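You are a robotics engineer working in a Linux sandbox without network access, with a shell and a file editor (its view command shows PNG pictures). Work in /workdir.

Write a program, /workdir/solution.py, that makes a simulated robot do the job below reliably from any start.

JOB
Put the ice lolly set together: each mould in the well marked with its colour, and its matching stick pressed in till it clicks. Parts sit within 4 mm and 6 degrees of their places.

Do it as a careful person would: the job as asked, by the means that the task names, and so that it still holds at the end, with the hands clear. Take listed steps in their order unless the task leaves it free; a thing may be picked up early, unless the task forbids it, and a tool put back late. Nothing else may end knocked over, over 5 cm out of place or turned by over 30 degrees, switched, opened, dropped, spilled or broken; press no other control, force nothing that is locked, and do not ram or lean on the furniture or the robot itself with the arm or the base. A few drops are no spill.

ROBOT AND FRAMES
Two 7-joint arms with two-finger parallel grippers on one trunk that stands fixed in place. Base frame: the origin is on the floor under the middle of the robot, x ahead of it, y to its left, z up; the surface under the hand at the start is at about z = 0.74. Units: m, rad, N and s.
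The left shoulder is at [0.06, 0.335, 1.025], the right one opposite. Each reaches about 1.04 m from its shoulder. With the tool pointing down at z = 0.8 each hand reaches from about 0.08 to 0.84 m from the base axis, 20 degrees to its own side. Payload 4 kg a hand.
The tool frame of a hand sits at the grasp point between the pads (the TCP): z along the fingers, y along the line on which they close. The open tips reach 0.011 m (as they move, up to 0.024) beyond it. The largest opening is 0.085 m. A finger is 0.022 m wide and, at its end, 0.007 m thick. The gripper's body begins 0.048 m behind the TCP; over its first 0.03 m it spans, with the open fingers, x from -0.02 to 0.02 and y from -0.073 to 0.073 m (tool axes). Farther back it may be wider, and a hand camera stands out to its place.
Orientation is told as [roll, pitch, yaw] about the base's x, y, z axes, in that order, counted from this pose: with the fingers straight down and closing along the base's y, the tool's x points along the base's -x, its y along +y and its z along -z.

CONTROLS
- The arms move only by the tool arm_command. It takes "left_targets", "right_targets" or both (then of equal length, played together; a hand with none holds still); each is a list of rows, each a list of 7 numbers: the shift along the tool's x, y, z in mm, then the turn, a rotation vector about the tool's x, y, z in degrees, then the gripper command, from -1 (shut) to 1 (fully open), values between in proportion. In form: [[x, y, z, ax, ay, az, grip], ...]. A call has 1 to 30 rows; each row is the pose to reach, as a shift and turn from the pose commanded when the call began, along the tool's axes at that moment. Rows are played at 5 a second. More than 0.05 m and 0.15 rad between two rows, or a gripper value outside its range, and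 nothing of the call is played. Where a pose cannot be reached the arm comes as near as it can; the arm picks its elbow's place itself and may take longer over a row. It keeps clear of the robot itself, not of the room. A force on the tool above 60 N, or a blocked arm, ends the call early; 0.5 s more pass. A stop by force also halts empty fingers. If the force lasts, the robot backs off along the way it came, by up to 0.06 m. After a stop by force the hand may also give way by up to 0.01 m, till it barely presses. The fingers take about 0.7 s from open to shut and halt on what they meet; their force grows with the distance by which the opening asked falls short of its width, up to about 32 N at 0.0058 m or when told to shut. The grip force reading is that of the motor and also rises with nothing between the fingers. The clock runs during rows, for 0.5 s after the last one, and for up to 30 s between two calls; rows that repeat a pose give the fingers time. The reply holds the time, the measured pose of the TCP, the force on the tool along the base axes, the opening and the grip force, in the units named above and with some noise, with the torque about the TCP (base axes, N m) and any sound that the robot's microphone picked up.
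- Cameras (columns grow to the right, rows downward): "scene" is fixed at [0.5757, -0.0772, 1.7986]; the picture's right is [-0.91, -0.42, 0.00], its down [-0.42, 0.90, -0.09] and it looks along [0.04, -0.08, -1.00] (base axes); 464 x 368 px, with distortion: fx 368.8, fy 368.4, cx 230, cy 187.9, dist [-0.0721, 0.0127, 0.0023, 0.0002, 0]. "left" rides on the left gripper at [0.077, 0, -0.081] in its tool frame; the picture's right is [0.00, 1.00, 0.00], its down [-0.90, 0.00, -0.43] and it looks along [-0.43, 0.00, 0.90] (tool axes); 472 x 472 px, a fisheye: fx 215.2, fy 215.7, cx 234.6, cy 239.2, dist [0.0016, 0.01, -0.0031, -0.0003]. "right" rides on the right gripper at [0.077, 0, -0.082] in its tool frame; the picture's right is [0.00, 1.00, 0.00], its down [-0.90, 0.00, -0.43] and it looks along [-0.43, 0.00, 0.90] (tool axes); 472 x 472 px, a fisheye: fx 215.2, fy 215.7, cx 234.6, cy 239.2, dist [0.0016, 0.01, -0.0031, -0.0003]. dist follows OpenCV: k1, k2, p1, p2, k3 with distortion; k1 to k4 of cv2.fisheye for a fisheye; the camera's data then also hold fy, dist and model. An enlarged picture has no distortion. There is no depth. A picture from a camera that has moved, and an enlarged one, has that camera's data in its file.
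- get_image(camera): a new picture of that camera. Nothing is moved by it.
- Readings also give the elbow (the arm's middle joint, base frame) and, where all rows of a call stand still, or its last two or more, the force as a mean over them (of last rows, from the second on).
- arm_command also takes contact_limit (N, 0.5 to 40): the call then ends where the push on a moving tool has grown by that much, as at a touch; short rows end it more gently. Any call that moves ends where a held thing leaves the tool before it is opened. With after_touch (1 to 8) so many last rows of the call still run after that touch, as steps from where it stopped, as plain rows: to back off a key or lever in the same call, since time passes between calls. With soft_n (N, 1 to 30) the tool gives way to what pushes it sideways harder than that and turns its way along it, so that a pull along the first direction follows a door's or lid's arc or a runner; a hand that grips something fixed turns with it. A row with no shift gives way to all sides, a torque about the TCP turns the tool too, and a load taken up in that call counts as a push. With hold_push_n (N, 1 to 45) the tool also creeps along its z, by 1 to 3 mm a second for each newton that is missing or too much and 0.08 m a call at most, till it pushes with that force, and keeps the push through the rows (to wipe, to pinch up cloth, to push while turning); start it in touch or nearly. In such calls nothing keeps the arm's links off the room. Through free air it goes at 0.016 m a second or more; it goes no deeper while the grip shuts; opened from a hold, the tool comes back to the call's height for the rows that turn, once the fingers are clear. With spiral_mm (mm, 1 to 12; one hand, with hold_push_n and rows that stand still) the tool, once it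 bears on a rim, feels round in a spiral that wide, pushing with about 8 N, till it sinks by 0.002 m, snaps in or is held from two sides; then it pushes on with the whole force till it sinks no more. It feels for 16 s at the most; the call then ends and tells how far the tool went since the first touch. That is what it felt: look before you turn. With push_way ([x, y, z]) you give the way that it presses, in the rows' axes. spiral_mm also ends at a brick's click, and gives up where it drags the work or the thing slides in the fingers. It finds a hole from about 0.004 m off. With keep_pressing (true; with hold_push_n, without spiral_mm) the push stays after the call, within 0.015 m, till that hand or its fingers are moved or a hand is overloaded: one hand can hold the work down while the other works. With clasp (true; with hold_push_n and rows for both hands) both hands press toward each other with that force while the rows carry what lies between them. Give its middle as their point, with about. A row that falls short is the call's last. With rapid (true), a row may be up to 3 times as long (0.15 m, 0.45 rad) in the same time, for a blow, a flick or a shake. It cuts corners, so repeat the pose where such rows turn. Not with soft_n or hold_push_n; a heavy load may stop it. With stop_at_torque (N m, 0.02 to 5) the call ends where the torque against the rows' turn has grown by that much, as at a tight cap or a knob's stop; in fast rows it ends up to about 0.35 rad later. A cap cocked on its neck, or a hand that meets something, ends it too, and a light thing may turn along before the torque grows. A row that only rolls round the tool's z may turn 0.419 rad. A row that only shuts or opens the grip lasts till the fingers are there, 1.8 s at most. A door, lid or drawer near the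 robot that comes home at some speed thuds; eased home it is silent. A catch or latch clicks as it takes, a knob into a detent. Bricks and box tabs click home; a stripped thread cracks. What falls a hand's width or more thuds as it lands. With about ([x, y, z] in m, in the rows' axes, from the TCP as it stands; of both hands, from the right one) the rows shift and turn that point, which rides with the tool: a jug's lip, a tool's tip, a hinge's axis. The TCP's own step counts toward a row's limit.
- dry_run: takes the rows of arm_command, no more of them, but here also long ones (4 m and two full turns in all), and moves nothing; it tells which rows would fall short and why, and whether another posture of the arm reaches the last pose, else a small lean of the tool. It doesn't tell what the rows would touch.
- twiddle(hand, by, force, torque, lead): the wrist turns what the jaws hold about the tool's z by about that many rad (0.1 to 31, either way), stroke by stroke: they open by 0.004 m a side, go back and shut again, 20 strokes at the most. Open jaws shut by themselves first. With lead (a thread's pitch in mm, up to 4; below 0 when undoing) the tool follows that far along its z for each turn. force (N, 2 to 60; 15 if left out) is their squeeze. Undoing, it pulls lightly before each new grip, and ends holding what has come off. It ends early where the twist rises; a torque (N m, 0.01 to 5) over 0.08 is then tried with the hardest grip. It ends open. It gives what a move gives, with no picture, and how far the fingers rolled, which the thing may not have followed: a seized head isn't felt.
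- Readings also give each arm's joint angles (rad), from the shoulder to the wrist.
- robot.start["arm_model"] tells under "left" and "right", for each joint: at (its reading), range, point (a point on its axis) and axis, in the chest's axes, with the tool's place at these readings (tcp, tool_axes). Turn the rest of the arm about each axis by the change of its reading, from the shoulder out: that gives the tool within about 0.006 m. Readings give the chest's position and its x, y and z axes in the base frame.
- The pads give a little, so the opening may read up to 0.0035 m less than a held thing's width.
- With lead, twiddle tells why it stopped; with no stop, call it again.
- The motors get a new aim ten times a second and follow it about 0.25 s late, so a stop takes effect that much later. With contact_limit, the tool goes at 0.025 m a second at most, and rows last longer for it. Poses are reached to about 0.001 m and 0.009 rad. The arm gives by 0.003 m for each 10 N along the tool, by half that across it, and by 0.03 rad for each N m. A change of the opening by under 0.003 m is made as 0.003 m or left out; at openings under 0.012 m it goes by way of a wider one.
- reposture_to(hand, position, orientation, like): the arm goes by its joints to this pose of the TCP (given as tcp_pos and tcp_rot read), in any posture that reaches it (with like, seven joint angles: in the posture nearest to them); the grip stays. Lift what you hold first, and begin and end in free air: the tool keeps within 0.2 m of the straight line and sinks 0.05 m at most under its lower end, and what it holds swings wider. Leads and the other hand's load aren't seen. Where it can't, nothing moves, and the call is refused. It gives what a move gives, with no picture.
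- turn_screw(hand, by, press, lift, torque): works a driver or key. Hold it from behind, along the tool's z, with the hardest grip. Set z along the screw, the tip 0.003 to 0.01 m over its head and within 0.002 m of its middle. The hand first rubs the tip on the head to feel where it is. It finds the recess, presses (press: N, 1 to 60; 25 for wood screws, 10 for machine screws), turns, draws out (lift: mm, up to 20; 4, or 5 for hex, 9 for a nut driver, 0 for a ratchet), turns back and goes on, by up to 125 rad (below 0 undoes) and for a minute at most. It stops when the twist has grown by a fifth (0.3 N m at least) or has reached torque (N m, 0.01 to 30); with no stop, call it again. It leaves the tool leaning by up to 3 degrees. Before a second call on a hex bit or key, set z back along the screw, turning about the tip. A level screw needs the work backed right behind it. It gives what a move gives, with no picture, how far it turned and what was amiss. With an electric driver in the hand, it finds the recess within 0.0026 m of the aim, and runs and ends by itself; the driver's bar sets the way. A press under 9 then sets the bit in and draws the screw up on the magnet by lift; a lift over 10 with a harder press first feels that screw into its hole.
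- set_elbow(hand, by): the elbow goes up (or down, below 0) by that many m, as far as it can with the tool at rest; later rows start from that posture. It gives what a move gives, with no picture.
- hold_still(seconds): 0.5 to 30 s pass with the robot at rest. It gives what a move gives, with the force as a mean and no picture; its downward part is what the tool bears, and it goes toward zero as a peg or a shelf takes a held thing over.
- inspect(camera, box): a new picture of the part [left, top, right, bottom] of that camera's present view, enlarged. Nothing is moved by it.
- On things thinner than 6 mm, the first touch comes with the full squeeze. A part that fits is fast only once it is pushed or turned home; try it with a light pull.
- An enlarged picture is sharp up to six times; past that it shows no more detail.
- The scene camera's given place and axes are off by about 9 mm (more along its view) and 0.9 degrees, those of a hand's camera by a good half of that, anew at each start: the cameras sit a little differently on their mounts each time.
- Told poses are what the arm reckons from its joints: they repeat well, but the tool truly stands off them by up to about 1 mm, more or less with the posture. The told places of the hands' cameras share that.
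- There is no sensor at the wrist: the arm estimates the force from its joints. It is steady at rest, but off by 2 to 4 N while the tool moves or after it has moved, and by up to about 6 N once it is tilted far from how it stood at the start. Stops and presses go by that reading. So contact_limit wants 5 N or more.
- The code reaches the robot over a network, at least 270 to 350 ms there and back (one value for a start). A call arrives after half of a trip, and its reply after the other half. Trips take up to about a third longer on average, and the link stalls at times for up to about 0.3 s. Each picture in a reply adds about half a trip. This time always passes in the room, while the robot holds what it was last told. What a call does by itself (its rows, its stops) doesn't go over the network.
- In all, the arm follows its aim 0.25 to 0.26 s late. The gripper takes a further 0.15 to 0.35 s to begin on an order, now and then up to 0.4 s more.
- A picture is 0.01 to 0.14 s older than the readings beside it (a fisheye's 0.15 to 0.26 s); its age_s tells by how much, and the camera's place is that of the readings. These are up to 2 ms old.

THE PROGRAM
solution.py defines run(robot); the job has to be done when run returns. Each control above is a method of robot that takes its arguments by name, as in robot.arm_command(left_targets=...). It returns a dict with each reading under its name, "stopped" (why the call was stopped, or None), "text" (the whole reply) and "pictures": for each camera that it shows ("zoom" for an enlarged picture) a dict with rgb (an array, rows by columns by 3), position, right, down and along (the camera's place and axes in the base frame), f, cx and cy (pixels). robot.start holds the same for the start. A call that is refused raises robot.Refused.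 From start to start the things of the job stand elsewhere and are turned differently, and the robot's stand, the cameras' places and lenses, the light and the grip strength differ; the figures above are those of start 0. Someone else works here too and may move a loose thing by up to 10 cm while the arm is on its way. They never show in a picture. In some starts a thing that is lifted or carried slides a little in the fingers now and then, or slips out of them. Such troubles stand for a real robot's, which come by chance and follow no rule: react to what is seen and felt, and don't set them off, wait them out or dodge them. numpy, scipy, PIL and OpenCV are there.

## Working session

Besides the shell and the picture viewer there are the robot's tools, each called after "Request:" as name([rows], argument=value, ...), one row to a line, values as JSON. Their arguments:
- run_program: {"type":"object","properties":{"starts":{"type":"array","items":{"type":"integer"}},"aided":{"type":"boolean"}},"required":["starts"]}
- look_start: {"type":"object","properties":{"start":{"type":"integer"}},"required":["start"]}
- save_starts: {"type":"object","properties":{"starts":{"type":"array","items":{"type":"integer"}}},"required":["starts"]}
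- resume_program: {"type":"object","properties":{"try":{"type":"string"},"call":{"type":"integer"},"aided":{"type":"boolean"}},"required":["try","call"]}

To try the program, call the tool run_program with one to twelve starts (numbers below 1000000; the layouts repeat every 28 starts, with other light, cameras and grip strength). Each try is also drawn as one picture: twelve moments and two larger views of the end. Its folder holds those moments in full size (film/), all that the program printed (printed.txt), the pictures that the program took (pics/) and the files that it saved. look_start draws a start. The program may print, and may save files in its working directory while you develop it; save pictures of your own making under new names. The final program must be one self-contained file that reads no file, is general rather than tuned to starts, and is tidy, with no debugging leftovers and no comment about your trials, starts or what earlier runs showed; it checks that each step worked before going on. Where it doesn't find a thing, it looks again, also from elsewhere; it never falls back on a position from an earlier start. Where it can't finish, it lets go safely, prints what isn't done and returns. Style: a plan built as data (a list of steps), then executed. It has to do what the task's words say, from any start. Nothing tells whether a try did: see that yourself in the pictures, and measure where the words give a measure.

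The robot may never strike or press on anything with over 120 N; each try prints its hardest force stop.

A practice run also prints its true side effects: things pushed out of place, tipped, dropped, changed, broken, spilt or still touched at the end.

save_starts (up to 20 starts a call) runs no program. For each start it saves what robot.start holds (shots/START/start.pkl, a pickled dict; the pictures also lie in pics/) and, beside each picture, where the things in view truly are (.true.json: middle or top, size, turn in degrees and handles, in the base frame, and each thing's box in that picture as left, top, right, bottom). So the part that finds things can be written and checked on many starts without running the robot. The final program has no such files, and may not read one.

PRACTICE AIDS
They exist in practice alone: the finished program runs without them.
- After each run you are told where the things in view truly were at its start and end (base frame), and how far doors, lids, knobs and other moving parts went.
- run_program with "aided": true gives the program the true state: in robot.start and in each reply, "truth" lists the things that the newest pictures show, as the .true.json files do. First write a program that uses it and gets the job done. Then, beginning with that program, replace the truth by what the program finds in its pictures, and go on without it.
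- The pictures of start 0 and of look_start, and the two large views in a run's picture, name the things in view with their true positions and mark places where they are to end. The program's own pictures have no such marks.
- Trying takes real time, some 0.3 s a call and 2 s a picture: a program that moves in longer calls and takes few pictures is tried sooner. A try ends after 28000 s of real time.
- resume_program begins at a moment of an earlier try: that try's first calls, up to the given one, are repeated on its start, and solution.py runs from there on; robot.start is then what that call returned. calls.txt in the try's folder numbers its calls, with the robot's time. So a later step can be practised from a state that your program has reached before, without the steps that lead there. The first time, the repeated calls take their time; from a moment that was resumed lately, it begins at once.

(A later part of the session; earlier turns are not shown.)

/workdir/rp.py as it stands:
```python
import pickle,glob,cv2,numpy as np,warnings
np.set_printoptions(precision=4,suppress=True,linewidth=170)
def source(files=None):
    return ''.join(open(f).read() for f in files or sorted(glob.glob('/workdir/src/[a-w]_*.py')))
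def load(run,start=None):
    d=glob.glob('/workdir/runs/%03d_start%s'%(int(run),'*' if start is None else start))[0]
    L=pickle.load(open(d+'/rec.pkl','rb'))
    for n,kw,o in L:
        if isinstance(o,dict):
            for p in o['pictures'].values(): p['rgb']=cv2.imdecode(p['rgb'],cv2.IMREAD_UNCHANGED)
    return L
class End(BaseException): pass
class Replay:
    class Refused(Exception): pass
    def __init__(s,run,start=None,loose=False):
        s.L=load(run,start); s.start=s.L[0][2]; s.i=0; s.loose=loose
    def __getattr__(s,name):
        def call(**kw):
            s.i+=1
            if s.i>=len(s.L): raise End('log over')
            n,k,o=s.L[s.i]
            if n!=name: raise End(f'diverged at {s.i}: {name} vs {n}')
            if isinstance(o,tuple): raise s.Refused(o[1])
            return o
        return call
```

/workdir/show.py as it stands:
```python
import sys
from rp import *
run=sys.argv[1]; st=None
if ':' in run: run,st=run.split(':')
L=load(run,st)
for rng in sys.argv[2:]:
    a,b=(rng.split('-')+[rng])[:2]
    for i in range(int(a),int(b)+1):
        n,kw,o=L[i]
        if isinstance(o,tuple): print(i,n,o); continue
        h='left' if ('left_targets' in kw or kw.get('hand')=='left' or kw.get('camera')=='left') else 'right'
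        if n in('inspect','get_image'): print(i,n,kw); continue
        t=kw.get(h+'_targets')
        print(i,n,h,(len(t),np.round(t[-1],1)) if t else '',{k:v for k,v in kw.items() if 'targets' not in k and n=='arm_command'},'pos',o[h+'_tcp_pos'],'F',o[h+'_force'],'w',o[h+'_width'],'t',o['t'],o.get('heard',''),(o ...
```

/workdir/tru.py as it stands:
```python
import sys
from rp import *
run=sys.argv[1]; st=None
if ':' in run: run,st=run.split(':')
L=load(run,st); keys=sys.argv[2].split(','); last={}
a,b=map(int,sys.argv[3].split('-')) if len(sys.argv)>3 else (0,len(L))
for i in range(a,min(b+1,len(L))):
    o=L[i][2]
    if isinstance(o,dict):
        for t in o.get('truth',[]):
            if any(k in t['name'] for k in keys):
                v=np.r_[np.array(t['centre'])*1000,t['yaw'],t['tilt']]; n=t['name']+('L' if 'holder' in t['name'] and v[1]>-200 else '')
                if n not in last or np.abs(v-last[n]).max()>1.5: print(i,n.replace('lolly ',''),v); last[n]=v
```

Request:
run_program(starts=[4,6,8,9,10,12,13,14,15,16], aided=true)

```text
start 4: the program ran to its end; ended at 1507 s after 698 calls; force stops 0; side effects: none; picture: runs/016_start4/film.png
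truly, at the start (base frame, m): lolly stand middle [0.713, -0.163, 0.76], turned -175.0 degrees; red lolly mould middle [0.429, -0.31, 0.782], turned 25.0 degrees; orange lolly mould middle [0.622, -0.356, 0.782], turned -44.0 degrees; yellow lolly mould middle [0.455, -0.108, 0.782], turned -171.0 degrees; green lolly mould middle [0.528, -0.293, 0.782], turned 17.0 degrees; blue lolly mould middle [0.392, -0.1, 0.782], turned 109.0 degrees; purple lolly mould middle [0.498, -0.515, 0.782], turned -154.0 degrees; red lolly stick middle [0.761, -0.601, 0.76], turned 163.0 degrees; orange lolly stick middle [0.738, 0.324, 0.76], turned 119.0 degrees; yellow lolly stick middle [0.396, 0.049, 0.76], turned 89.0 degrees; green lolly stick middle [0.422, -0.482, 0.76], turned -1.0 degrees; blue lolly stick middle [0.744, -0.348, 0.76], turned 109.0 degrees; purple lolly stick middle [0.395, 0.186, 0.76], turned -103.0 degrees; stick holder middle [0.56, -0.63, 0.772], turned -90.0 degrees; stick holder middle [0.543, 0.306, 0.772], turned -106.0 degrees
truly, at the end (base frame, m): lolly stand middle [0.715, -0.163, 0.76], turned -174.0 degrees; red lolly mould middle [0.787, -0.126, 0.786], turned -174.0 degrees; orange lolly mould middle [0.713, -0.133, 0.786], turned 6.0 degrees; yellow lolly mould middle [0.638, -0.14, 0.786], turned -174.0 degrees; green lolly mould middle [0.794, -0.192, 0.786], turned 6.0 degrees; blue lolly mould middle [0.719, -0.199, 0.786], turned -174.0 degrees; purple lolly mould middle [0.644, -0.206, 0.786], turned 6.0 degrees; red lolly stick middle [0.788, -0.126, 0.819], turned 6.0 degrees; orange lolly stick middle [0.713, -0.133, 0.819], turned 6.0 degrees; yellow lolly stick middle [0.639, -0.14, 0.819], turned 6.0 degrees; green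 lolly stick middle [0.795, -0.191, 0.82], turned 6.0 degrees; blue lolly stick middle [0.72, -0.199, 0.819], turned 6.0 degrees; purple lolly stick middle [0.644, -0.206, 0.819], turned 6.0 degrees; stick holder middle [0.56, -0.63, 0.772], turned -90.0 degrees
All moulds are in their wells, and all sticks clicked in.
calls 699 cpu 46

start 6: the program ran to its end; ended at 3478 s after 1324 calls; force stops 0; side effects: none; picture: runs/016_start6/film.png
truly, at the start (base frame, m): lolly stand middle [0.695, -0.128, 0.76], turned 87.0 degrees; red lolly mould middle [0.567, -0.007, 0.782], turned 12.0 degrees; orange lolly mould middle [0.505, -0.238, 0.782], turned 11.0 degrees; yellow lolly mould middle [0.484, -0.151, 0.782], turned -56.0 degrees; green lolly mould middle [0.621, 0.219, 0.782], turned -76.0 degrees; blue lolly mould middle [0.766, 0.196, 0.782], turned 114.0 degrees; purple lolly mould middle [0.563, -0.139, 0.782], turned -45.0 degrees; red lolly stick middle [0.515, -0.341, 0.76], turned 91.0 degrees; orange lolly stick middle [0.516, 0.316, 0.76], turned 104.0 degrees; yellow lolly stick middle [0.456, 0.202, 0.76], turned -4.0 degrees; green lolly stick middle [0.482, -0.62, 0.76], turned -90.0 degrees; blue lolly stick middle [0.357, -0.387, 0.76], turned 92.0 degrees; purple lolly stick middle [0.349, 0.01, 0.76], turned 25.0 degrees; stick holder middle [0.499, 0.386, 0.772], turned -80.0 degrees
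truly, at the end (base frame, m): lolly stand middle [0.695, -0.128, 0.76], turned 87.0 degrees; red lolly mould middle [0.722, -0.204, 0.786], turned 87.0 degrees; orange lolly mould middle [0.725, -0.129, 0.786], turned 87.0 degrees; yellow lolly mould middle [0.729, -0.054, 0.786], turned -92.0 degrees; green lolly mould middle [0.655, -0.202, 0.786], turned -93.0 degrees; blue lolly mould middle [0.659, -0.125, 0.786], turned 87.0 degrees; purple lolly mould middle [0.663, -0.051, 0.786], turned -93.0 degrees; red lolly stick middle [0.722, -0.204, 0.819], turned 87.0 degrees; orange lolly stick middle [0.725, -0.129, 0.819], turned 87.0 degrees; yellow lolly stick middle [0.729, -0.053, 0.819], turned 88.0 degrees; green lolly stick middle [0.655, -0.202, 0.819], turned 87.0 degrees; blue lolly stick middle [0.659, -0.125, 0.819], turned 87.0 degrees; purple lolly stick middle [0.663, -0.051, 0.819], turned 87.0 degrees; stick holder middle [0.56, -0.53, 0.772], turned -90.0 degrees; stick holder middle [0.499, 0.386, 0.772], turned -80.0 degrees
seat stick yellow: the yellow stick slipped out of the fingers
seat stick red: the red stick slipped out of the fingers
seat stick red: the red mould is not in its well
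seat stick purple: the purple mould is not in its well
seat stick blue: the blue mould is not in its well
seat stick green: the green mould is not in its well
seat stick red: the red stick slipped out of the fingers
seat stick red: the red stick slipped out of the fingers
All moulds are in their wells, and all sticks clicked in.
calls 1325 cpu 70

start 8: the program ran to its end; ended at 3520 s after 1332 calls; force stops 0; side effects: none; picture: runs/016_start8/film.png
truly, at the start (base frame, m): lolly stand middle [0.559, -0.091, 0.76], turned -89.0 degrees; red lolly mould middle [0.755, 0.047, 0.782], turned 133.0 degrees; orange lolly mould middle [0.318, -0.399, 0.782], turned 12.0 degrees; yellow lolly mould middle [0.674, -0.053, 0.782], turned 58.0 degrees; green lolly mould middle [0.486, 0.087, 0.782], turned -7.0 degrees; blue lolly mould middle [0.388, 0.218, 0.782], turned -23.0 degrees; purple lolly mould middle [0.401, -0.184, 0.782], turned -99.0 degrees; red lolly stick middle [0.371, -0.28, 0.76], turned -72.0 degrees; orange lolly stick middle [0.579, 0.159, 0.76], turned -104.0 degrees; yellow lolly stick middle [0.554, 0.473, 0.76], turned -149.0 degrees; green lolly stick middle [0.652, -0.288, 0.76], turned 93.0 degrees; blue lolly stick middle [0.422, -0.402, 0.76], turned -90.0 degrees; purple lolly stick middle [0.42, 0.368, 0.76], turned 148.0 degrees; stick holder middle [0.56, 0.35, 0.772], turned -90.0 degrees; stick holder middle [0.56, -0.53, 0.772], turned -90.0 degrees
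truly, at the end (base frame, m): lolly stand middle [0.56, -0.091, 0.76], turned -89.0 degrees; red lolly mould middle [0.529, -0.017, 0.786], turned 91.0 degrees; orange lolly mould middle [0.53, -0.091, 0.786], turned -89.0 degrees; yellow lolly mould middle [0.532, -0.166, 0.786], turned 91.0 degrees; green lolly mould middle [0.595, -0.015, 0.786], turned 91.0 degrees; blue lolly mould middle [0.596, -0.09, 0.786], turned 91.0 degrees; purple lolly mould middle [0.597, -0.165, 0.786], turned -89.0 degrees; red lolly stick middle [0.371, -0.28, 0.76], turned -72.0 degrees; orange lolly stick middle [0.53, -0.091, 0.819], turned 92.0 degrees; yellow lolly stick middle [0.532, -0.167, 0.819], turned 91.0 degrees; green lolly stick middle [0.595, -0.016, 0.819], turned 91.0 degrees; blue lolly stick middle [0.596, -0.09, 0.819], turned 90.0 degrees; purple lolly stick middle [0.597, -0.165, 0.82], turned 91.0 degrees; stick holder middle [0.56, -0.53, 0.772], turned -90.0 degrees
seat stick blue: the wood holder is not where it was
seat stick red: the left arm found no way
seat stick red: the left arm found no way
seat stick red: the left arm found no way
seat stick red: the left arm found no way
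seat stick red: the left arm found no way
seat stick red: the left arm found no way
seat stick red: the left arm found no way
seat stick red: the left arm found no way
seat stick red: the left arm found no way
seat stick red: the left arm found no way
seat stick red: the left arm found no way
seat stick red: the left arm found no way
Not in place: red stick.
calls 1333 cpu 71

start 9: the program ran to its end; ended at 1318 s after 605 calls; force stops 0; side effects: none; picture: runs/016_start9/film.png
truly, at the start (base frame, m): lolly stand middle [0.552, -0.268, 0.76], turned -21.0 degrees; red lolly mould middle [0.743, 0.002, 0.782], turned -155.0 degrees; orange lolly mould middle [0.769, -0.28, 0.782], turned -29.0 degrees; yellow lolly mould middle [0.418, -0.509, 0.782], turned 78.0 degrees; green lolly mould middle [0.767, -0.198, 0.782], turned -43.0 degrees; blue lolly mould middle [0.665, 0.091, 0.782], turned 48.0 degrees; purple lolly mould middle [0.67, -0.48, 0.782], turned 126.0 degrees; red lolly stick middle [0.542, -0.777, 0.76], turned 148.0 degrees; orange lolly stick middle [0.438, -0.014, 0.76], turned 145.0 degrees; yellow lolly stick middle [0.448, 0.245, 0.76], turned -50.0 degrees; green lolly stick middle [0.785, -0.727, 0.76], turned -103.0 degrees; blue lolly stick middle [0.792, -0.534, 0.76], turned 74.0 degrees; purple lolly stick middle [0.59, -0.058, 0.76], turned -22.0 degrees; stick holder middle [0.61, -0.68, 0.772], turned -90.0 degrees
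truly, at the end (base frame, m): lolly stand middle [0.552, -0.268, 0.76], turned -21.0 degrees; red lolly mould middle [0.471, -0.269, 0.786], turned -21.0 degrees; orange lolly mould middle [0.541, -0.297, 0.786], turned -21.0 degrees; yellow lolly mould middle [0.611, -0.323, 0.786], turned 159.0 degrees; green lolly mould middle [0.495, -0.208, 0.786], turned -21.0 degrees; blue lolly mould middle [0.565, -0.235, 0.786], turned -21.0 degrees; purple lolly mould middle [0.635, -0.261, 0.786], turned 159.0 degrees; red lolly stick middle [0.471, -0.269, 0.819], turned 160.0 degrees; orange lolly stick middle [0.541, -0.297, 0.819], turned 160.0 degrees; yellow lolly stick middle [0.611, -0.323, 0.819], turned 159.0 degrees; green lolly stick middle [0.496, -0.208, 0.819], turned -21.0 degrees; blue lolly stick middle [0.565, -0.235, 0.819], turned 159.0 degrees; purple lolly stick middle [0.635, -0.261, 0.819], turned 159.0 degrees; stick holder middle [0.61, -0.68, 0.772], turned -90.0 degrees
All moulds are in their wells, and all sticks clicked in.
calls 606 cpu 37

start 10: the program ran to its end; ended at 1476 s after 640 calls; force stops 0; side effects: none; picture: runs/016_start10/film.png
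truly, at the start (base frame, m): lolly stand middle [0.571, -0.177, 0.76], turned -90.0 degrees; red lolly mould middle [0.705, 0.166, 0.782], turned 146.0 degrees; orange lolly mould middle [0.699, -0.255, 0.782], turned -20.0 degrees; yellow lolly mould middle [0.706, -0.109, 0.782], turned -177.0 degrees; green lolly mould middle [0.601, 0.054, 0.782], turned 34.0 degrees; blue lolly mould middle [0.421, -0.177, 0.782], turned 57.0 degrees; purple lolly mould middle [0.4, -0.364, 0.782], turned 52.0 degrees; red lolly stick middle [0.575, -0.434, 0.76], turned 180.0 degrees; orange lolly stick middle [0.356, 0.261, 0.76], turned 19.0 degrees; yellow lolly stick middle [0.337, 0.061, 0.76], turned 131.0 degrees; green lolly stick middle [0.667, -0.392, 0.76], turned 32.0 degrees; blue lolly stick middle [0.49, -0.47, 0.76], turned 17.0 degrees; purple lolly stick middle [0.567, 0.189, 0.76], turned 133.0 degrees; stick holder middle [0.56, 0.3, 0.772], turned -90.0 degrees; stick holder middle [0.56, -0.58, 0.772], turned -90.0 degrees
truly, at the end (base frame, m): lolly stand middle [0.572, -0.177, 0.76], turned -90.0 degrees; red lolly mould middle [0.543, -0.103, 0.786], turned 90.0 degrees; orange lolly mould middle [0.542, -0.176, 0.786], turned 90.0 degrees; yellow lolly mould middle [0.541, -0.253, 0.786], turned 90.0 degrees; green lolly mould middle [0.609, -0.103, 0.786], turned -90.0 degrees; blue lolly mould middle [0.609, -0.178, 0.786], turned 90.0 degrees; purple lolly mould middle [0.608, -0.252, 0.786], turned -90.0 degrees; red lolly stick middle [0.543, -0.103, 0.819], turned 90.0 degrees; orange lolly stick middle [0.542, -0.177, 0.819], turned 91.0 degrees; yellow lolly stick middle [0.541, -0.253, 0.819], turned 90.0 degrees; green lolly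 stick middle [0.609, -0.103, 0.819], turned 90.0 degrees; blue lolly stick middle [0.609, -0.178, 0.819], turned 90.0 degrees; purple lolly stick middle [0.608, -0.252, 0.819], turned 90.0 degrees; stick holder middle [0.56, -0.58, 0.772], turned -90.0 degrees
All moulds are in their wells, and all sticks clicked in.
calls 641 cpu 41

start 12: the program ran to its end; ended at 1239 s after 557 calls; force stops 0; side effects: none; picture: runs/016_start12/film.png
truly, at the start (base frame, m): lolly stand middle [0.623, -0.201, 0.76], turned -81.0 degrees; red lolly mould middle [0.712, 0.313, 0.782], turned 40.0 degrees; orange lolly mould middle [0.4, -0.317, 0.782], turned -122.0 degrees; yellow lolly mould middle [0.774, -0.439, 0.782], turned 51.0 degrees; green lolly mould middle [0.497, -0.255, 0.782], turned -62.0 degrees; blue lolly mould middle [0.564, 0.014, 0.782], turned -72.0 degrees; purple lolly mould middle [0.629, -0.374, 0.782], turned 109.0 degrees; red lolly stick middle [0.839, -0.554, 0.76], turned -136.0 degrees; orange lolly stick middle [0.659, 0.212, 0.76], turned 96.0 degrees; yellow lolly stick middle [0.466, 0.303, 0.76], turned 135.0 degrees; green lolly stick middle [0.502, -0.481, 0.76], turned 170.0 degrees; blue lolly stick middle [0.305, -0.552, 0.76], turned -49.0 degrees; purple lolly stick middle [0.342, 0.103, 0.76], turned 105.0 degrees; stick holder middle [0.56, 0.25, 0.772], turned -90.0 degrees; stick holder middle [0.56, -0.63, 0.772], turned -90.0 degrees
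truly, at the end (base frame, m): lolly stand middle [0.623, -0.2, 0.76], turned -81.0 degrees; red lolly mould middle [0.582, -0.131, 0.786], turned -81.0 degrees; orange lolly mould middle [0.594, -0.205, 0.786], turned 99.0 degrees; yellow lolly mould middle [0.606, -0.279, 0.786], turned 99.0 degrees; green lolly mould middle [0.648, -0.12, 0.786], turned -81.0 degrees; blue lolly mould middle [0.659, -0.195, 0.786], turned -81.0 degrees; purple lolly mould middle [0.671, -0.269, 0.786], turned -81.0 degrees; red lolly stick middle [0.582, -0.131, 0.819], turned 98.0 degrees; orange lolly stick middle [0.594, -0.206, 0.819], turned 99.0 degrees; yellow lolly stick middle [0.606, -0.28, 0.819], turned 98.0 degrees; green lolly stick middle [0.648, -0.12, 0.819], turned 99.0 degrees; blue lolly stick middle [0.659, -0.195, 0.819], turned 99.0 degrees; purple lolly stick middle [0.671, -0.269, 0.819], turned 99.0 degrees; stick holder middle [0.56, -0.63, 0.772], turned -90.0 degrees
All moulds are in their wells, and all sticks clicked in.
calls 558 cpu 31

start 13: the program ran to its end; ended at 2586 s after 1058 calls; force stops 0; side effects: none; picture: runs/016_start13/film.png
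truly, at the start (base frame, m): lolly stand middle [0.466, -0.371, 0.76], turned -110.0 degrees; red lolly mould middle [0.534, -0.187, 0.782], turned 110.0 degrees; orange lolly mould middle [0.399, -0.569, 0.782], turned 86.0 degrees; yellow lolly mould middle [0.69, -0.305, 0.782], turned -92.0 degrees; green lolly mould middle [0.623, -0.039, 0.782], turned -64.0 degrees; blue lolly mould middle [0.492, 0.068, 0.782], turned -116.0 degrees; purple lolly mould middle [0.661, -0.235, 0.782], turned 131.0 degrees; red lolly stick middle [0.7, -0.393, 0.76], turned -87.0 degrees; orange lolly stick middle [0.432, -0.114, 0.76], turned 64.0 degrees; yellow lolly stick middle [0.336, 0.094, 0.76], turned -91.0 degrees; green lolly stick middle [0.772, -0.663, 0.76], turned 20.0 degrees; blue lolly stick middle [0.672, -0.506, 0.76], turned -89.0 degrees; purple lolly stick middle [0.592, 0.313, 0.76], turned 169.0 degrees; stick holder middle [0.56, 0.2, 0.772], turned -90.0 degrees; stick holder middle [0.56, -0.68, 0.772], turned -90.0 degrees
truly, at the end (base frame, m): lolly stand middle [0.469, -0.372, 0.76], turned -109.0 degrees; red lolly mould middle [0.464, -0.291, 0.786], turned 71.0 degrees; orange lolly mould middle [0.441, -0.362, 0.786], turned -109.0 degrees; yellow lolly mould middle [0.416, -0.433, 0.786], turned 71.0 degrees; green lolly mould middle [0.528, -0.313, 0.786], turned 71.0 degrees; blue lolly mould middle [0.503, -0.384, 0.786], turned -109.0 degrees; purple lolly mould middle [0.752, -0.292, 0.751], turned -139.0 degrees; red lolly stick middle [0.464, -0.292, 0.819], turned 70.0 degrees; orange lolly stick middle [0.441, -0.362, 0.819], turned 71.0 degrees; yellow lolly stick middle [0.415, -0.433, 0.819], turned 70.0 degrees;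 green lolly stick middle [0.528, -0.313, 0.819], turned 70.0 degrees; blue lolly stick middle [0.503, -0.384, 0.819], turned -109.0 degrees; purple lolly stick middle [0.592, 0.313, 0.76], turned 169.0 degrees; stick holder middle [0.56, -0.68, 0.772], turned -90.0 degrees
seat mould purple: the purple mould slipped out of the fingers
seat mould purple: there is no way to bring the purple mould to its place
seat stick purple: the purple mould is not in its well
seat stick yellow: the yellow stick slipped out of the fingers
seat stick yellow: the left hand fell short of its aim
seat stick yellow: the left hand fell short of its aim
seat mould purple: there is no way to bring the purple mould to its place
seat stick purple: the purple mould is not in its well
seat mould purple: there is no way to bring the purple mould to its place
seat stick purple: the purple mould is not in its well
Not in place: purple mould, purple stick.
calls 1059 cpu 63

start 14: the program ran to its end; ended at 1976 s after 813 calls; force stops 0; side effects: none; picture: runs/016_start14/film.png
truly, at the start (base frame, m): lolly stand middle [0.669, -0.172, 0.76], turned -76.0 degrees; red lolly mould middle [0.429, -0.154, 0.782], turned -139.0 degrees; orange lolly mould middle [0.756, -0.547, 0.782], turned 127.0 degrees; yellow lolly mould middle [0.451, -0.429, 0.782], turned -106.0 degrees; green lolly mould middle [0.728, -0.361, 0.782], turned 32.0 degrees; blue lolly mould middle [0.584, 0.09, 0.782], turned -178.0 degrees; purple lolly mould middle [0.376, -0.491, 0.782], turned 112.0 degrees; red lolly stick middle [0.588, -0.454, 0.76], turned -74.0 degrees; orange lolly stick middle [0.76, 0.049, 0.76], turned 27.0 degrees; yellow lolly stick middle [0.416, -0.058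, 0.76], turned -83.0 degrees; green lolly stick middle [0.486, -0.606, 0.8], turned 54.0 degrees; blue lolly stick middle [0.813, -0.682, 0.76], turned 109.0 degrees; purple lolly stick middle [0.446, 0.252, 0.76], turned 162.0 degrees; stick holder middle [0.584, -0.608, 0.772], turned -84.0 degrees; stick holder middle [0.61, 0.25, 0.772], turned -90.0 degrees
truly, at the end (base frame, m): lolly stand middle [0.669, -0.172, 0.76], turned -76.0 degrees; red lolly mould middle [0.622, -0.107, 0.786], turned -76.0 degrees; orange lolly mould middle [0.641, -0.18, 0.786], turned -76.0 degrees; yellow lolly mould middle [0.658, -0.252, 0.787], turned -76.0 degrees; green lolly mould middle [0.685, -0.09, 0.786], turned 104.0 degrees; blue lolly mould middle [0.704, -0.164, 0.786], turned 104.0 degrees; purple lolly mould middle [0.723, -0.236, 0.786], turned -76.0 degrees; red lolly stick middle [0.622, -0.108, 0.819], turned 104.0 degrees; orange lolly stick middle [0.641, -0.18, 0.819], turned 104.0 degrees; yellow lolly stick middle [0.658, -0.252, 0.819], turned 104.0 degrees; green lolly stick middle [0.685, -0.09, 0.819], turned 104.0 degrees; blue lolly stick middle [0.704, -0.164, 0.819], turned 104.0 degrees; purple lolly stick middle [0.723, -0.236, 0.819], turned 104.0 degrees; stick holder middle [0.585, -0.608, 0.772], turned -84.0 degrees
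seat stick blue: the blue stick slipped out of the fingers
seat stick blue: the blue stick slipped out of the fingers
seat stick orange: the stand is not where it was
All moulds are in their wells, and all sticks clicked in.
calls 814 cpu 49

start 15: the program ran to its end; ended at 1341 s after 585 calls; force stops 0; side effects: none; picture: runs/016_start15/film.png
truly, at the start (base frame, m): lolly stand middle [0.773, -0.038, 0.76], turned 82.0 degrees; red lolly mould middle [0.582, -0.214, 0.782], turned -116.0 degrees; orange lolly mould middle [0.637, -0.112, 0.782], turned -157.0 degrees; yellow lolly mould middle [0.664, -0.204, 0.782], turned 21.0 degrees; green lolly mould middle [0.613, -0.015, 0.782], turned -65.0 degrees; blue lolly mould middle [0.643, -0.328, 0.782], turned 144.0 degrees; purple lolly mould middle [0.731, -0.511, 0.782], turned 62.0 degrees; red lolly stick middle [0.769, -0.327, 0.76], turned -124.0 degrees; orange lolly stick middle [0.396, 0.098, 0.76], turned -178.0 degrees; yellow lolly stick middle [0.492, 0.025, 0.76], turned -46.0 degrees; green lolly stick middle [0.524, -0.783, 0.76], turned 106.0 degrees; blue lolly stick middle [0.597, -0.432, 0.76], turned 95.0 degrees; purple lolly stick middle [0.54, 0.283, 0.76], turned 143.0 degrees; stick holder middle [0.648, 0.228, 0.772], turned -93.0 degrees
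truly, at the end (base frame, m): lolly stand middle [0.775, -0.037, 0.76], turned 82.0 degrees; red lolly mould middle [0.795, -0.115, 0.786], turned -97.0 degrees; orange lolly mould middle [0.805, -0.042, 0.786], turned -97.0 degrees; yellow lolly mould middle [0.814, 0.034, 0.786], turned 82.0 degrees; green lolly mould middle [0.729, -0.106, 0.786], turned -98.0 degrees; blue lolly mould middle [0.74, -0.032, 0.786], turned -98.0 degrees; purple lolly mould middle [0.749, 0.042, 0.786], turned 82.0 degrees; red lolly stick middle [0.795, -0.114, 0.819], turned 83.0 degrees; orange lolly stick middle [0.805, -0.042, 0.819], turned 83.0 degrees; yellow lolly stick middle [0.814, 0.034, 0.819], turned 82.0 degrees; green lolly stick middle [0.729, -0.107, 0.819], turned 82.0 degrees; blue lolly stick middle [0.74, -0.031, 0.819], turned 82.0 degrees; purple lolly stick middle [0.749, 0.042, 0.819], turned 82.0 degrees; stick holder middle [0.564, -0.718, 0.772], turned -91.0 degrees
All moulds are in their wells, and all sticks clicked in.
calls 586 cpu 31

start 16: the program ran to its end; ended at 1593 s after 715 calls; force stops 0; side effects: none; picture: runs/016_start16/film.png
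truly, at the start (base frame, m): lolly stand middle [0.423, -0.18, 0.76], turned -23.0 degrees; red lolly mould middle [0.39, -0.005, 0.782], turned 141.0 degrees; orange lolly mould middle [0.71, -0.465, 0.782], turned -172.0 degrees; yellow lolly mould middle [0.773, -0.253, 0.782], turned 137.0 degrees; green lolly mould middle [0.586, 0.085, 0.782], turned -130.0 degrees; blue lolly mould middle [0.702, 0.064, 0.782], turned -45.0 degrees; purple lolly mould middle [0.64, -0.194, 0.782], turned 178.0 degrees; red lolly stick middle [0.641, -0.308, 0.76], turned 33.0 degrees; orange lolly stick middle [0.697, 0.307, 0.76], turned -15.0 degrees; yellow lolly stick middle [0.481, 0.003, 0.76], turned 6.0 degrees; green lolly stick middle [0.473, -0.588, 0.76], turned -135.0 degrees; blue lolly stick middle [0.476, -0.359, 0.76], turned -86.0 degrees; purple lolly stick middle [0.545, 0.316, 0.799], turned -8.0 degrees; stick holder middle [0.567, 0.281, 0.772], turned -82.0 degrees; stick holder middle [0.588, -0.555, 0.772], turned -88.0 degrees
truly, at the end (base frame, m): lolly stand middle [0.423, -0.181, 0.76], turned -23.0 degrees; red lolly mould middle [0.342, -0.178, 0.786], turned 157.0 degrees; orange lolly mould middle [0.411, -0.208, 0.786], turned -23.0 degrees; yellow lolly mould middle [0.48, -0.238, 0.786], turned -23.0 degrees; green lolly mould middle [0.369, -0.118, 0.786], turned 157.0 degrees; blue lolly mould middle [0.438, -0.148, 0.786], turned -23.0 degrees; purple lolly mould middle [0.507, -0.177, 0.786], turned 157.0 degrees; red lolly stick middle [0.342, -0.178, 0.819], turned -23.0 degrees; orange lolly stick middle [0.412, -0.208, 0.819], turned -22.0 degrees; yellow lolly stick middle [0.48, -0.238, 0.819], turned 157.0 degrees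; green lolly stick middle [0.37, -0.118, 0.819], turned -24.0 degrees; blue lolly stick middle [0.438, -0.148, 0.819], turned -23.0 degrees; purple lolly stick middle [0.507, -0.177, 0.819], turned -23.0 degrees; stick holder middle [0.588, -0.555, 0.772], turned -88.0 degrees
seat stick orange: the purple stick is not where it was
seat stick purple: the purple stick is not where it was
All moulds are in their wells, and all sticks clicked in.
calls 716 cpu 48
```

```bash
cd /workdir; for s in 6 8 13 14 16; do echo "=== $s"; grep -n -B3 ">>>>" runs/016_start$s/log.txt | grep -v "^--" | cut -d: -f2- | sed 's/^[0-9]*-//' | cut -c1-150 | head -42; done
```

```text
=== 6
[287] measure yellow stick seen 0.30 agree 0.95 bare 0.00 d [-0.3 -0.2 -0.9] r [ 1.1 -0.3  0.3]
[289] measure yellow stick seen 0.30 agree 0.95 bare 0.00 d [-0.2  0.4 -0.4] r [ 0.3 -0.1 -0. ]
[292] grip 0.0279 0.0280 [0.0004 0.0064] None
[293] >>>> seat stick yellow: the yellow stick slipped out of the fingers
[456] measure red stick seen 0.30 agree 0.99 bare 0.00 d [0.4 0.2 0.5] r [-0.2 -0.4 -0.2]
[458] measure red stick seen 0.27 agree 0.98 bare 0.00 d [-0.4 -0.  -0.4] r [-0.1  0.3 -0. ]
[461] grip 0.0279 0.0280 [0.0008 0.0052] None
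[462] >>>> seat stick red: the red stick slipped out of the fingers
[648] >>>> seat stick red: the red mould is not in its well
[648] >>>> seat stick purple: the purple mould is not in its well
[648] >>>> seat stick blue: the blue mould is not in its well
[648] >>>> seat stick green: the green mould is not in its well
[880] measure red stick seen 0.29 agree 0.99 bare 0.00 d [0.5 0.3 0.4] r [-0.4 -0.5  0.1]
[882] measure red stick seen 0.32 agree 0.98 bare 0.00 d [-0.1 -0.1  0.2] r [-0.1  0.2  0. ]
[885] grip 0.0279 0.0280 [0.0005 0.0036] None
[886] >>>> seat stick red: the red stick slipped out of the fingers
[1103] measure red stick seen 0.30 agree 0.99 bare 0.00 d [-0.1 -0.1  0.1] r [0.  0.1 0. ]
[1105] measure red stick seen 0.30 agree 0.97 bare 0.00 d [-0.2  0.3 -0.1] r [0.1 0.  0. ]
[1108] grip 0.0279 0.0280 [0.0003 0.0045] None
[1109] >>>> seat stick red: the red stick slipped out of the fingers
[1299] measure green mould seen 0.13 agree 0.97 bare 0.00 d [ 0.2 -0.2  0. ] r [-0.  0.  0.]
[1303] lower 0.3 [0.2, 3.5, 1.3] False snap
[1307] measure green stick seen 0.16 agree 1.00 bare 0.00 d [-0.  -0.2  0. ] r [ 0.1  0.  -0.2]
[1324] >>>> All moulds are in their wells, and all sticks clicked in.
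=== 8
[377] in hand blue stick seen 0.29 agree 0.92 bare 0.00 d [-0.2  0.6 -0.2] r [0.1 0.2 0.5]
[377] MOVE blue stick True right 28/-106 table [ 0.5  -0.35] 4.4494 833.3000
[381] doubt wood holder seen 0.14 agree 0.21 bare 0.00 d [ 1.2 -0.4 -0. ] r [ 0.  0. -0.] [ 0.56038461 -0.52917324  0.73816783] 0.1997
[381] >>>> seat stick blue: the wood holder is not where it was
[569] measure orange stick seen 0.15 agree 1.00 bare 0.00 d [0.3 0.7 0.4] r [-0.1  0.1  0.5]
[569] MOVE red stick False left 28/-75 seat [ 0.529 -0.016] 2.3445 1247.8000
[578] glide left False 41 [ 0.1   0.01  0.19 -0.02 -0.16 -0.03  0.05]
[582] >>>> seat stick red: the left arm found no way
[635] MOVE red stick False left 28/-75 seat [ 0.527 -0.016] 2.5628 1445.1000
[642] glide left False 41 [ 0.05  0.01 -0.02 -0.    0.02 -0.    0.01]
[646] >>>> seat stick red: the left arm found no way
[699] MOVE red stick False left 28/-75 seat [ 0.527 -0.016] 2.4839 1639.8000
[706] glide left False 41 [ 0.07  0.04  0.   -0.06  0.01  0.02  0.04]
[710] >>>> seat stick red: the left arm found no way
[765] MOVE red stick False left 28/-75 seat [ 0.527 -0.016] 2.4522 1838.1000
[772] glide left False 41 [ 0.06  0.03 -0.   -0.03  0.01  0.    0.03]
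[776] >>>> seat stick red: the left arm found no way
[841] MOVE red stick False left 28/-75 seat [ 0.528 -0.016] 2.3884 2059.0000
[850] glide left False 41 [ 0.05  0.02  0.02 -0.01 -0.01 -0.    0.02]
[854] >>>> seat stick red: the left arm found no way
[907] MOVE red stick False left 28/-75 seat [ 0.527 -0.016] 2.3639 2257.6000
[914] glide left False 41 [ 0.07  0.03  0.01 -0.05 -0.    0.01  0.03]
[918] >>>> seat stick red: the left arm found no way
[971] MOVE red stick False left 28/-75 seat [ 0.528 -0.016] 2.3510 2452.8000
[978] glide left False 41 [ 0.07  0.03  0.   -0.03  0.    0.01  0.03]
[982] >>>> seat stick red: the left arm found no way
[1037] MOVE red stick False left 28/-75 seat [ 0.527 -0.016] 2.3223 2650.4000
[1044] glide left False 41 [ 0.07  0.03  0.04 -0.05 -0.02  0.01  0.04]
[1048] >>>> seat stick red: the left arm found no way
[1113] MOVE red stick False left 28/-75 seat [ 0.527 -0.016] 2.3097 2870.7000
[1122] glide left False 41 [ 0.05  0.02  0.01 -0.01  0.   -0.    0.02]
[1126] >>>> seat stick red: the left arm found no way
[1179] MOVE red stick False left 28/-75 seat [ 0.527 -0.016] 2.3107 3068.6000
[1186] glide left False 41 [ 0.08  0.04  0.05 -0.07 -0.03  0.01  0.05]
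[1190] >>>> seat stick red: the left arm found no way
[1243] MOVE red stick False left 28/-75 seat [ 0.527 -0.016] 2.3353 3263.2000
[1250] glide left False 41 [ 0.07  0.03  0.02 -0.05 -0.01  0.01  0.03]
[1254] >>>> seat stick red: the left arm found no way
[1309] MOVE red stick False left 28/-75 seat [ 0.527 -0.016] 2.3286 3460.9000
[1316] glide left False 41 [ 0.08  0.04  0.04 -0.05 -0.03  0.01  0.05]
[1320] >>>> seat stick red: the left arm found no way
[1332] >>>> Not in place: red stick.
=== 13
[113] grip 0.0255 0.0256 [0.0003 0.0016] None
[115] in hand purple mould seen 0.19 agree 0.93 bare 0.00 d [0.4 0.3 0.3] r [-0.1  0.2 -0. ]
[115] MOVE purple mould True right 26/-25 seat [ 0.472 -0.454] 0.4979 321.2000
[116] >>>> seat mould purple: the purple mould slipped out of the fingers
[175] >>>> seat mould purple: there is no way to bring the purple mould to its place
[315] measure stand seen 0.23 agree 1.00 bare 0.00 d [0.3 0.  0.1] r [ 0. -0. -0.]
[319] lower -2.6 [-0.6, 1.4, 2.1] False 
[323] measure red mould seen 0.14 agree 0.97 bare 0.00 d [-1.  -0.5  0.1] r [-0.  -0.   0.1]
[323] >>>> seat stick purple: the purple mould is not in its well
[477] grip 0.0279 0.0280 [0.0006 0.0087] None
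[479] in hand yellow stick seen 0.29 agree 0.88 bare 0.00 d [ 0.3 -0.2 -0.3] r [-0.1  0.  -1.1]
[479] MOVE yellow stick True right 28/-106 table [ 0.68 -0.11] 4.2221 1090.5000
[480] >>>> seat stick yellow: the yellow stick slipped out of the fingers
[621] in hand yellow stick seen 0.31 agree 0.92 bare 0.00 d [-0.1 -0.1 -0.3] r [-0.  0. -0.]
[622] measure stand seen 0.16 agree 1.00 bare 0.00 d [-0.  -0.2  0. ] r [ 0. -0.  0.]
[623] measure yellow mould seen 0.13 agree 0.98 bare 0.00 d [ 0.2  0.2 -0.2] r [-0.   0.  -0.3]
[628] >>>> seat stick yellow: the left hand fell short of its aim
[699] measure yellow mould seen 0.13 agree 0.99 bare 0.00 d [ 0.  -0.2 -0. ] r [-0.   0.  -0.1]
[703] lower 8.3 [0.6, -0.8, -0.9] False 
[707] lower -0.0 [-0.7, -1.8, -0.4] False snap
[709] >>>> seat stick yellow: the left hand fell short of its aim
[885] measure red mould seen 0.13 agree 0.99 bare 0.00 d [ 0.1  0.1 -0. ] r [ 0. -0.  0.]
[889] lower 0.1 [0.8, -2.0, 0.1] False snap
[893] measure red stick seen 0.15 agree 1.00 bare 0.00 d [-0.4 -1.   0.1] r [ 0.1 -0.   0. ]
[973] >>>> seat mould purple: there is no way to bring the purple mould to its place
[973] >>>> seat stick purple: the purple mould is not in its well
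[1044] >>>> seat mould purple: there is no way to bring the purple mould to its place
[1044] >>>> seat stick purple: the purple mould is not in its well
[1058] >>>> Not in place: purple mould, purple stick.
=== 14
[379] in hand blue stick seen 0.10 agree 0.98 bare 0.00 d [ 0.4 -1.1 -0.3] r [-0.5 -0.1 -0.1]
[379] MOVE blue stick True right 12/-148 table [ 0.44 -0.26] 6.0340 880.3000
[379] travel 1 1 0.1200 0.1200
[380] >>>> seat stick blue: the blue stick slipped out of the fingers
[478] measure blue stick seen 0.30 agree 0.99 bare 0.00 d [-1.6 -0.4 -0.8] r [-0.3  0.4 -0. ]
[480] measure blue stick seen 0.30 agree 0.95 bare 0.00 d [ 0.2  0.3 -0.1] r [0.  0.1 0. ]
[483] grip 0.0281 0.0280 [0.0002 0.0068] None
[484] >>>> seat stick blue: the blue stick slipped out of the fingers
[689] in hand orange stick seen 0.15 agree 0.82 bare 0.00 d [ 0.2  0.8 -0.1] r [ 0.5  0.6 -0.3]
[689] MOVE orange stick True left 58/-130 table [0.56 0.07] 5.5084 1662.0000
[693] doubt stand seen 0.13 agree 0.33 bare 0.64 d [-1.6 -1.4  0. ] r [-0.  -0.   0.2] [ 0.67070511 -0.17216071  0.73868263] 0.3587
[693] >>>> seat stick orange: the stand is not where it was
[791] measure red mould seen 0.14 agree 0.97 bare 0.00 d [-0.1 -0.2  0. ] r [-0.   0.  -0.1]
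[794] lower 1.3 [3.9, -0.7, 0.2] True snap
[798] measure red stick seen 0.16 agree 0.99 bare 0.00 d [ 0.9 -0.9  0.6] r [0.2 0.1 0.2]
[813] >>>> All moulds are in their wells, and all sticks clicked in.
=== 16
[381] measure yellow stick seen 0.15 agree 1.00 bare 0.00 d [ 0.3 -0.2  1.2] r [-0.1 -0.1 -0. ]
[381] MOVE orange stick False left 12/-106 table [0.62 0.1 ] 5.7576 886.6000
[389] doubt purple stick seen 0.25 agree 0.39 bare 0.17 d [-0.4  2.   0.1] r [-0.2  0.8  2. ] [0.54377422 0.31552244 0.81152755] 0.2596
[389] >>>> seat stick orange: the purple stick is not where it was
[525] measure red stick seen 0.15 agree 0.99 bare 0.00 d [-0.8 -2.4  0.8] r [-0.  -0.2 -0.1]
[525] MOVE purple stick False left 12/130 table [0.53 0.01] 5.4365 1193.7000
[529] doubt purple stick seen 0.27 agree 0.44 bare 0.18 d [-0.  -0.1  0.1] r [-0.6  1.1  2.2] [0.54377422 0.31552244 0.81152755] 0.2028
[529] >>>> seat stick purple: the purple stick is not where it was
[692] measure green mould seen 0.13 agree 0.92 bare 0.02 d [-0.2  0.1  0.1] r [-0. -0.  0.]
[695] lower 1.0 [0.3, -1.3, 5.0] True snap
[699] measure green stick seen 0.15 agree 0.97 bare 0.00 d [ 0.4 -2.1  0.6] r [-0.  -0.2 -0.6]
[715] >>>> All moulds are in their wells, and all sticks clicked in.
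```

```bash
cd /workdir && python3 show.py 16:6 288-295 459-463 884-887 1107-1110 | cut -c1-260; grep "MOVE" runs/016_start6/log.txt | tail -32 | cut -c1-110; python3 tru.py 16:6 "red lolly stick,yellow lolly stick"
```

```text
288 arm_command left (5, array([-26.2,  -0.5,  47.5,   0.4,   1.3,  -0.3,  -0.1])) {} pos [0.4502, 0.1184, 0.7906] F [0.0, 0.3, -0.8] w 0.0395 t 644.2  
289 inspect {'camera': 'left', 'box': [158, 135, 314, 291]}
290 arm_command left (3, array([-0.8, -0.5, 10.8, -0.1,  0.3, -0. , -0.1])) {} pos [0.4507, 0.1269, 0.784] F [-1.7, 0.0, -1.3] w 0.0395 t 646.1  
291 arm_command left (4, array([-0.2, -0.4, 35.1, -0. , -0.1,  0.3, -0.1])) {'contact_limit': 7} pos [0.4522, 0.1558, 0.7643] F [-0.8, 0.5, -0.7] w 0.0395 t 648.7  
292 arm_command left (1, array([ 0.,  0.,  0.,  0.,  0.,  0., -1.])) {} pos [0.4522, 0.1557, 0.7644] F [-0.8, 0.6, -0.6] w 0.0279 t 650.4  
293 arm_command left (5, array([ 41.4,  -0.1, -28. ,   0. ,   0. ,   0. ,  -1. ])) {'contact_limit': 15} pos [0.4521, 0.1556, 0.813] F [-0.1, -1.3, -2.0] w 0.0 t 653.0  stopped in row 3 (left hand): the held thing left the tool; the commanded pose is now the m
294 arm_command left (11, array([ 165.2,   -0.2, -113.1,   -0. ,    0. ,   -0. ,   -1. ])) {} pos [0.4519, 0.1544, 1.0134] F [0.3, -0.4, -1.2] w 0.0 t 656.1  
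295 arm_command left (25, array([-59.2,  -2.7,  38.7, -19.7, -19.9, 114.7,  -1. ])) {} pos [0.4494, 0.1539, 0.9424] F [-1.5, 1.9, -0.8] w 0.0 t 661.9  
459 arm_command right (3, array([-0.2,  0.3,  9.6, -0.1, -0.1, -0.3, -0.1])) {} pos [0.5473, -0.3404, 0.8057] F [-0.9, 1.8, -0.3] w 0.0395 t 1034.2  
460 arm_command right (4, array([-0.3,  0.1, 35.4, -0.1, -0.1, -0.3, -0.1])) {'contact_limit': 7} pos [0.5469, -0.3404, 0.7709] F [0.5, 1.6, 0.0] w 0.0395 t 1036.8  
461 arm_command right (1, array([ 0.,  0.,  0.,  0.,  0.,  0., -1.])) {} pos [0.547, -0.3404, 0.7711] F [0.4, 1.9, 0.4] w 0.0279 t 1038.2  
462 arm_command right (5, array([ -0.1,  -0.3, -50. ,   0. ,   0. ,   0. ,  -1. ])) {'contact_limit': 15} pos [0.5469, -0.3404, 0.8174] F [0.6, 1.3, -0.5] w 0.0 t 1040.8  stopped in row 3 (right hand): the held thing left the tool; the commanded pose is now th
463 arm_command right (7, array([  -0.2,   -1. , -120.1,    0. ,    0. ,    0. ,   -1. ])) {} pos [0.5473, -0.3398, 0.9377] F [-1.3, 1.6, -0.4] w 0.0 t 1043.0  
884 arm_command right (4, array([ 0.6,  0.6, 34.8, -0. ,  0.2, -0.4, -0.1])) {'contact_limit': 7} pos [0.5638, -0.3474, 0.7698] F [-0.2, 1.2, -1.2] w 0.0388 t 2294.5  
885 arm_command right (1, array([ 0.,  0.,  0.,  0.,  0.,  0., -1.])) {} pos [0.564, -0.3475, 0.7701] F [0.2, 1.2, -0.9] w 0.0279 t 2295.9  
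886 arm_command right (5, array([  0.1,   0. , -50. ,   0. ,   0. ,   0. ,  -1. ])) {'contact_limit': 15} pos [0.5646, -0.3477, 0.8202] F [-1.2, 1.1, 0.2] w 0.0 t 2298.8  stopped in row 5 (right hand): the held thing left the tool; the commanded pose is now th
887 arm_command right (7, array([   0.2,    0.6, -120.6,    0.1,   -0.1,   -0.2,   -1. ])) {} pos [0.5639, -0.3471, 0.9407] F [-1.8, -0.2, -1.3] w 0.0 t 2301.1  
1107 arm_command right (4, array([-0. , -0.4, 35. ,  0.6, -0.1, -0. , -0.1])) {'contact_limit': 7} pos [0.488, -0.2011, 0.7647] F [0.0, 2.3, -0.8] w 0.0391 t 2948.3  
1108 arm_command right (1, array([ 0.,  0.,  0.,  0.,  0.,  0., -1.])) {} pos [0.4881, -0.2012, 0.7648] F [0.1, 2.1, -0.8] w 0.0279 t 2949.9  
1109 arm_command right (5, array([ 41.5,  -0.3, -27.8,   0. ,   0. ,   0. ,  -1. ])) {'contact_limit': 15} pos [0.4876, -0.2014, 0.8149] F [0.9, 2.9, -2.0] w 0.0 t 2953.0  stopped in row 5 (right hand): the held thing left the tool; the commanded pose is now t
1110 arm_command right (7, array([ 99.9,  -0.7, -66. ,  -0.1,   0. ,   0. ,  -1. ])) {} pos [0.4867, -0.2005, 0.9344] F [-1.4, 1.5, -2.2] w 0.0 t 2955.3  
[121] MOVE blue mould False left 26/-36 seat [ 0.659 -0.126] 0.2919 325.6000
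[135] MOVE blue mould True left 26/-36 seat [ 0.659 -0.126] 0.2919 353.7000
[151] MOVE green mould False right 26/-48 seat [ 0.655 -0.201] 1.1977 378.4000
[168] MOVE green mould True right 26/-48 seat [ 0.655 -0.201] 1.1977 413.5000
[184] MOVE yellow mould False right 26/-36 seat [ 0.729 -0.054] 0.1852 438.7000
[196] MOVE yellow mould True right 26/-36 seat [ 0.729 -0.054] 0.1852 457.4000
[212] MOVE orange mould False right 26/-25 seat [ 0.725 -0.129] 0.5843 481.5000
[225] MOVE orange mould True right 26/-25 seat [ 0.725 -0.129] 0.5843 511.2000
[243] MOVE red mould False right 26/-25 seat [ 0.721 -0.204] 0.3700 547.9000
[257] MOVE red mould True right 26/-25 seat [ 0.721 -0.204] 0.3700 579.4000
[277] MOVE yellow stick False left 28/-50 seat [ 0.729 -0.054] 0.8872 619.2000
[346] MOVE yellow stick False right 28/-50 seat [ 0.729 -0.055] 0.7980 816.0000
[365] MOVE yellow stick True right 28/-50 seat [ 0.729 -0.055] 0.7980 856.0000
[390] MOVE orange stick False right 12/-130 table [ 0.5  -0.05] 6.6089 903.8000
[402] MOVE orange stick True right 12/-130 table [ 0.5  -0.05] 6.6089 924.4000
[414] MOVE orange stick False right 28/-58 seat [ 0.725 -0.129] 0.4935 946.6000
[429] MOVE orange stick True right 28/-58 seat [ 0.725 -0.129] 0.4935 974.0000
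[450] MOVE red stick False right 28/106 table [0.44 0.19] 4.1637 1013.0000
[844] MOVE blue mould False right 50/-25 seat [ 0.659 -0.126] 1.5559 2226.7000
[858] MOVE blue mould True right 50/-25 seat [ 0.659 -0.126] 1.5559 2252.8000
[874] MOVE red stick False right 28/-106 table [ 0.47 -0.17] 4.1089 2275.6000
[1071] MOVE red stick False right 28/-106 table [ 0.47 -0.17] 4.2410 2881.5000
[1085] MOVE red stick True right 28/-106 table [ 0.47 -0.17] 4.2410 2907.8000
[1096] MOVE red stick False right 28/-50 seat [ 0.721 -0.204] 0.2754 2928.3000
[1170] MOVE red stick False right 28/-58 seat [ 0.722 -0.204] 0.8284 3145.3000
[1182] MOVE red stick True right 28/-58 seat [ 0.722 -0.204] 0.8284 3167.5000
[1199] MOVE purple stick False right 28/-50 seat [ 0.664 -0.051] 0.4167 3200.7000
[1213] MOVE purple stick True right 28/-50 seat [ 0.664 -0.051] 0.4167 3229.3000
[1232] MOVE blue stick False right 28/-66 seat [ 0.66  -0.126] 2.3039 3264.9000
[1245] MOVE blue stick True right 28/-66 seat [ 0.66  -0.126] 2.3039 3296.3000
[1267] MOVE green stick False right 28/-50 seat [ 0.656 -0.201] 1.3517 3342.3000
[1286] MOVE green stick True right 28/-50 seat [ 0.656 -0.201] 1.3517 3384.8000
0 red stick [ 515. -341.  760.   91.  106.]
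0 yellow stick [456. 202. 760.  -4. 106.]
293 yellow stick [447. 184. 760.  -4. 106.]
364 yellow stick [446. 184. 810.  -3. 106.]
366 yellow stick [446. 185. 931.  -3. 106.]
367 yellow stick [ 446. -171. 1010.   88.   40.]
368 yellow stick [ 479. -195. 1037.   90.   32.]
374 yellow stick [730. -54. 970.  87.   0.]
375 yellow stick [730. -56. 930.  87.   0.]
380 yellow stick [729. -54. 903.  87.   0.]
384 yellow stick [729. -53. 861.  87.   0.]
385 yellow stick [729. -53. 819.  87.   1.]
462 red stick [ 532. -349.  760.   90.  106.]
886 red stick [ 559. -354.  760.   98.  106.]
1084 red stick [ 559. -354.  810.   97.  106.]
1086 red stick [ 559. -353.  930.   97.  106.]
1087 red stick [ 465. -162.  929.   30.  106.]
1088 red stick [ 464. -161.  810.   30.  106.]
1091 red stick [ 465. -162.  768.   30.  106.]
1092 red stick [ 464. -162.  760.   30.  106.]
1109 red stick [ 473. -195.  760.   44.  106.]
1181 red stick [ 474. -195.  810.   43.  106.]
1183 red stick [ 475. -195. 1010.   43.  107.]
1184 red stick [ 722. -205. 1129.   87.    0.]
1185 red stick [ 723. -205.  928.   87.    0.]
1190 red stick [ 722. -203.  903.   87.    1.]
1194 red stick [ 722. -203.  860.   87.    0.]
1195 red stick [ 722. -204.  819.   87.    0.]
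```

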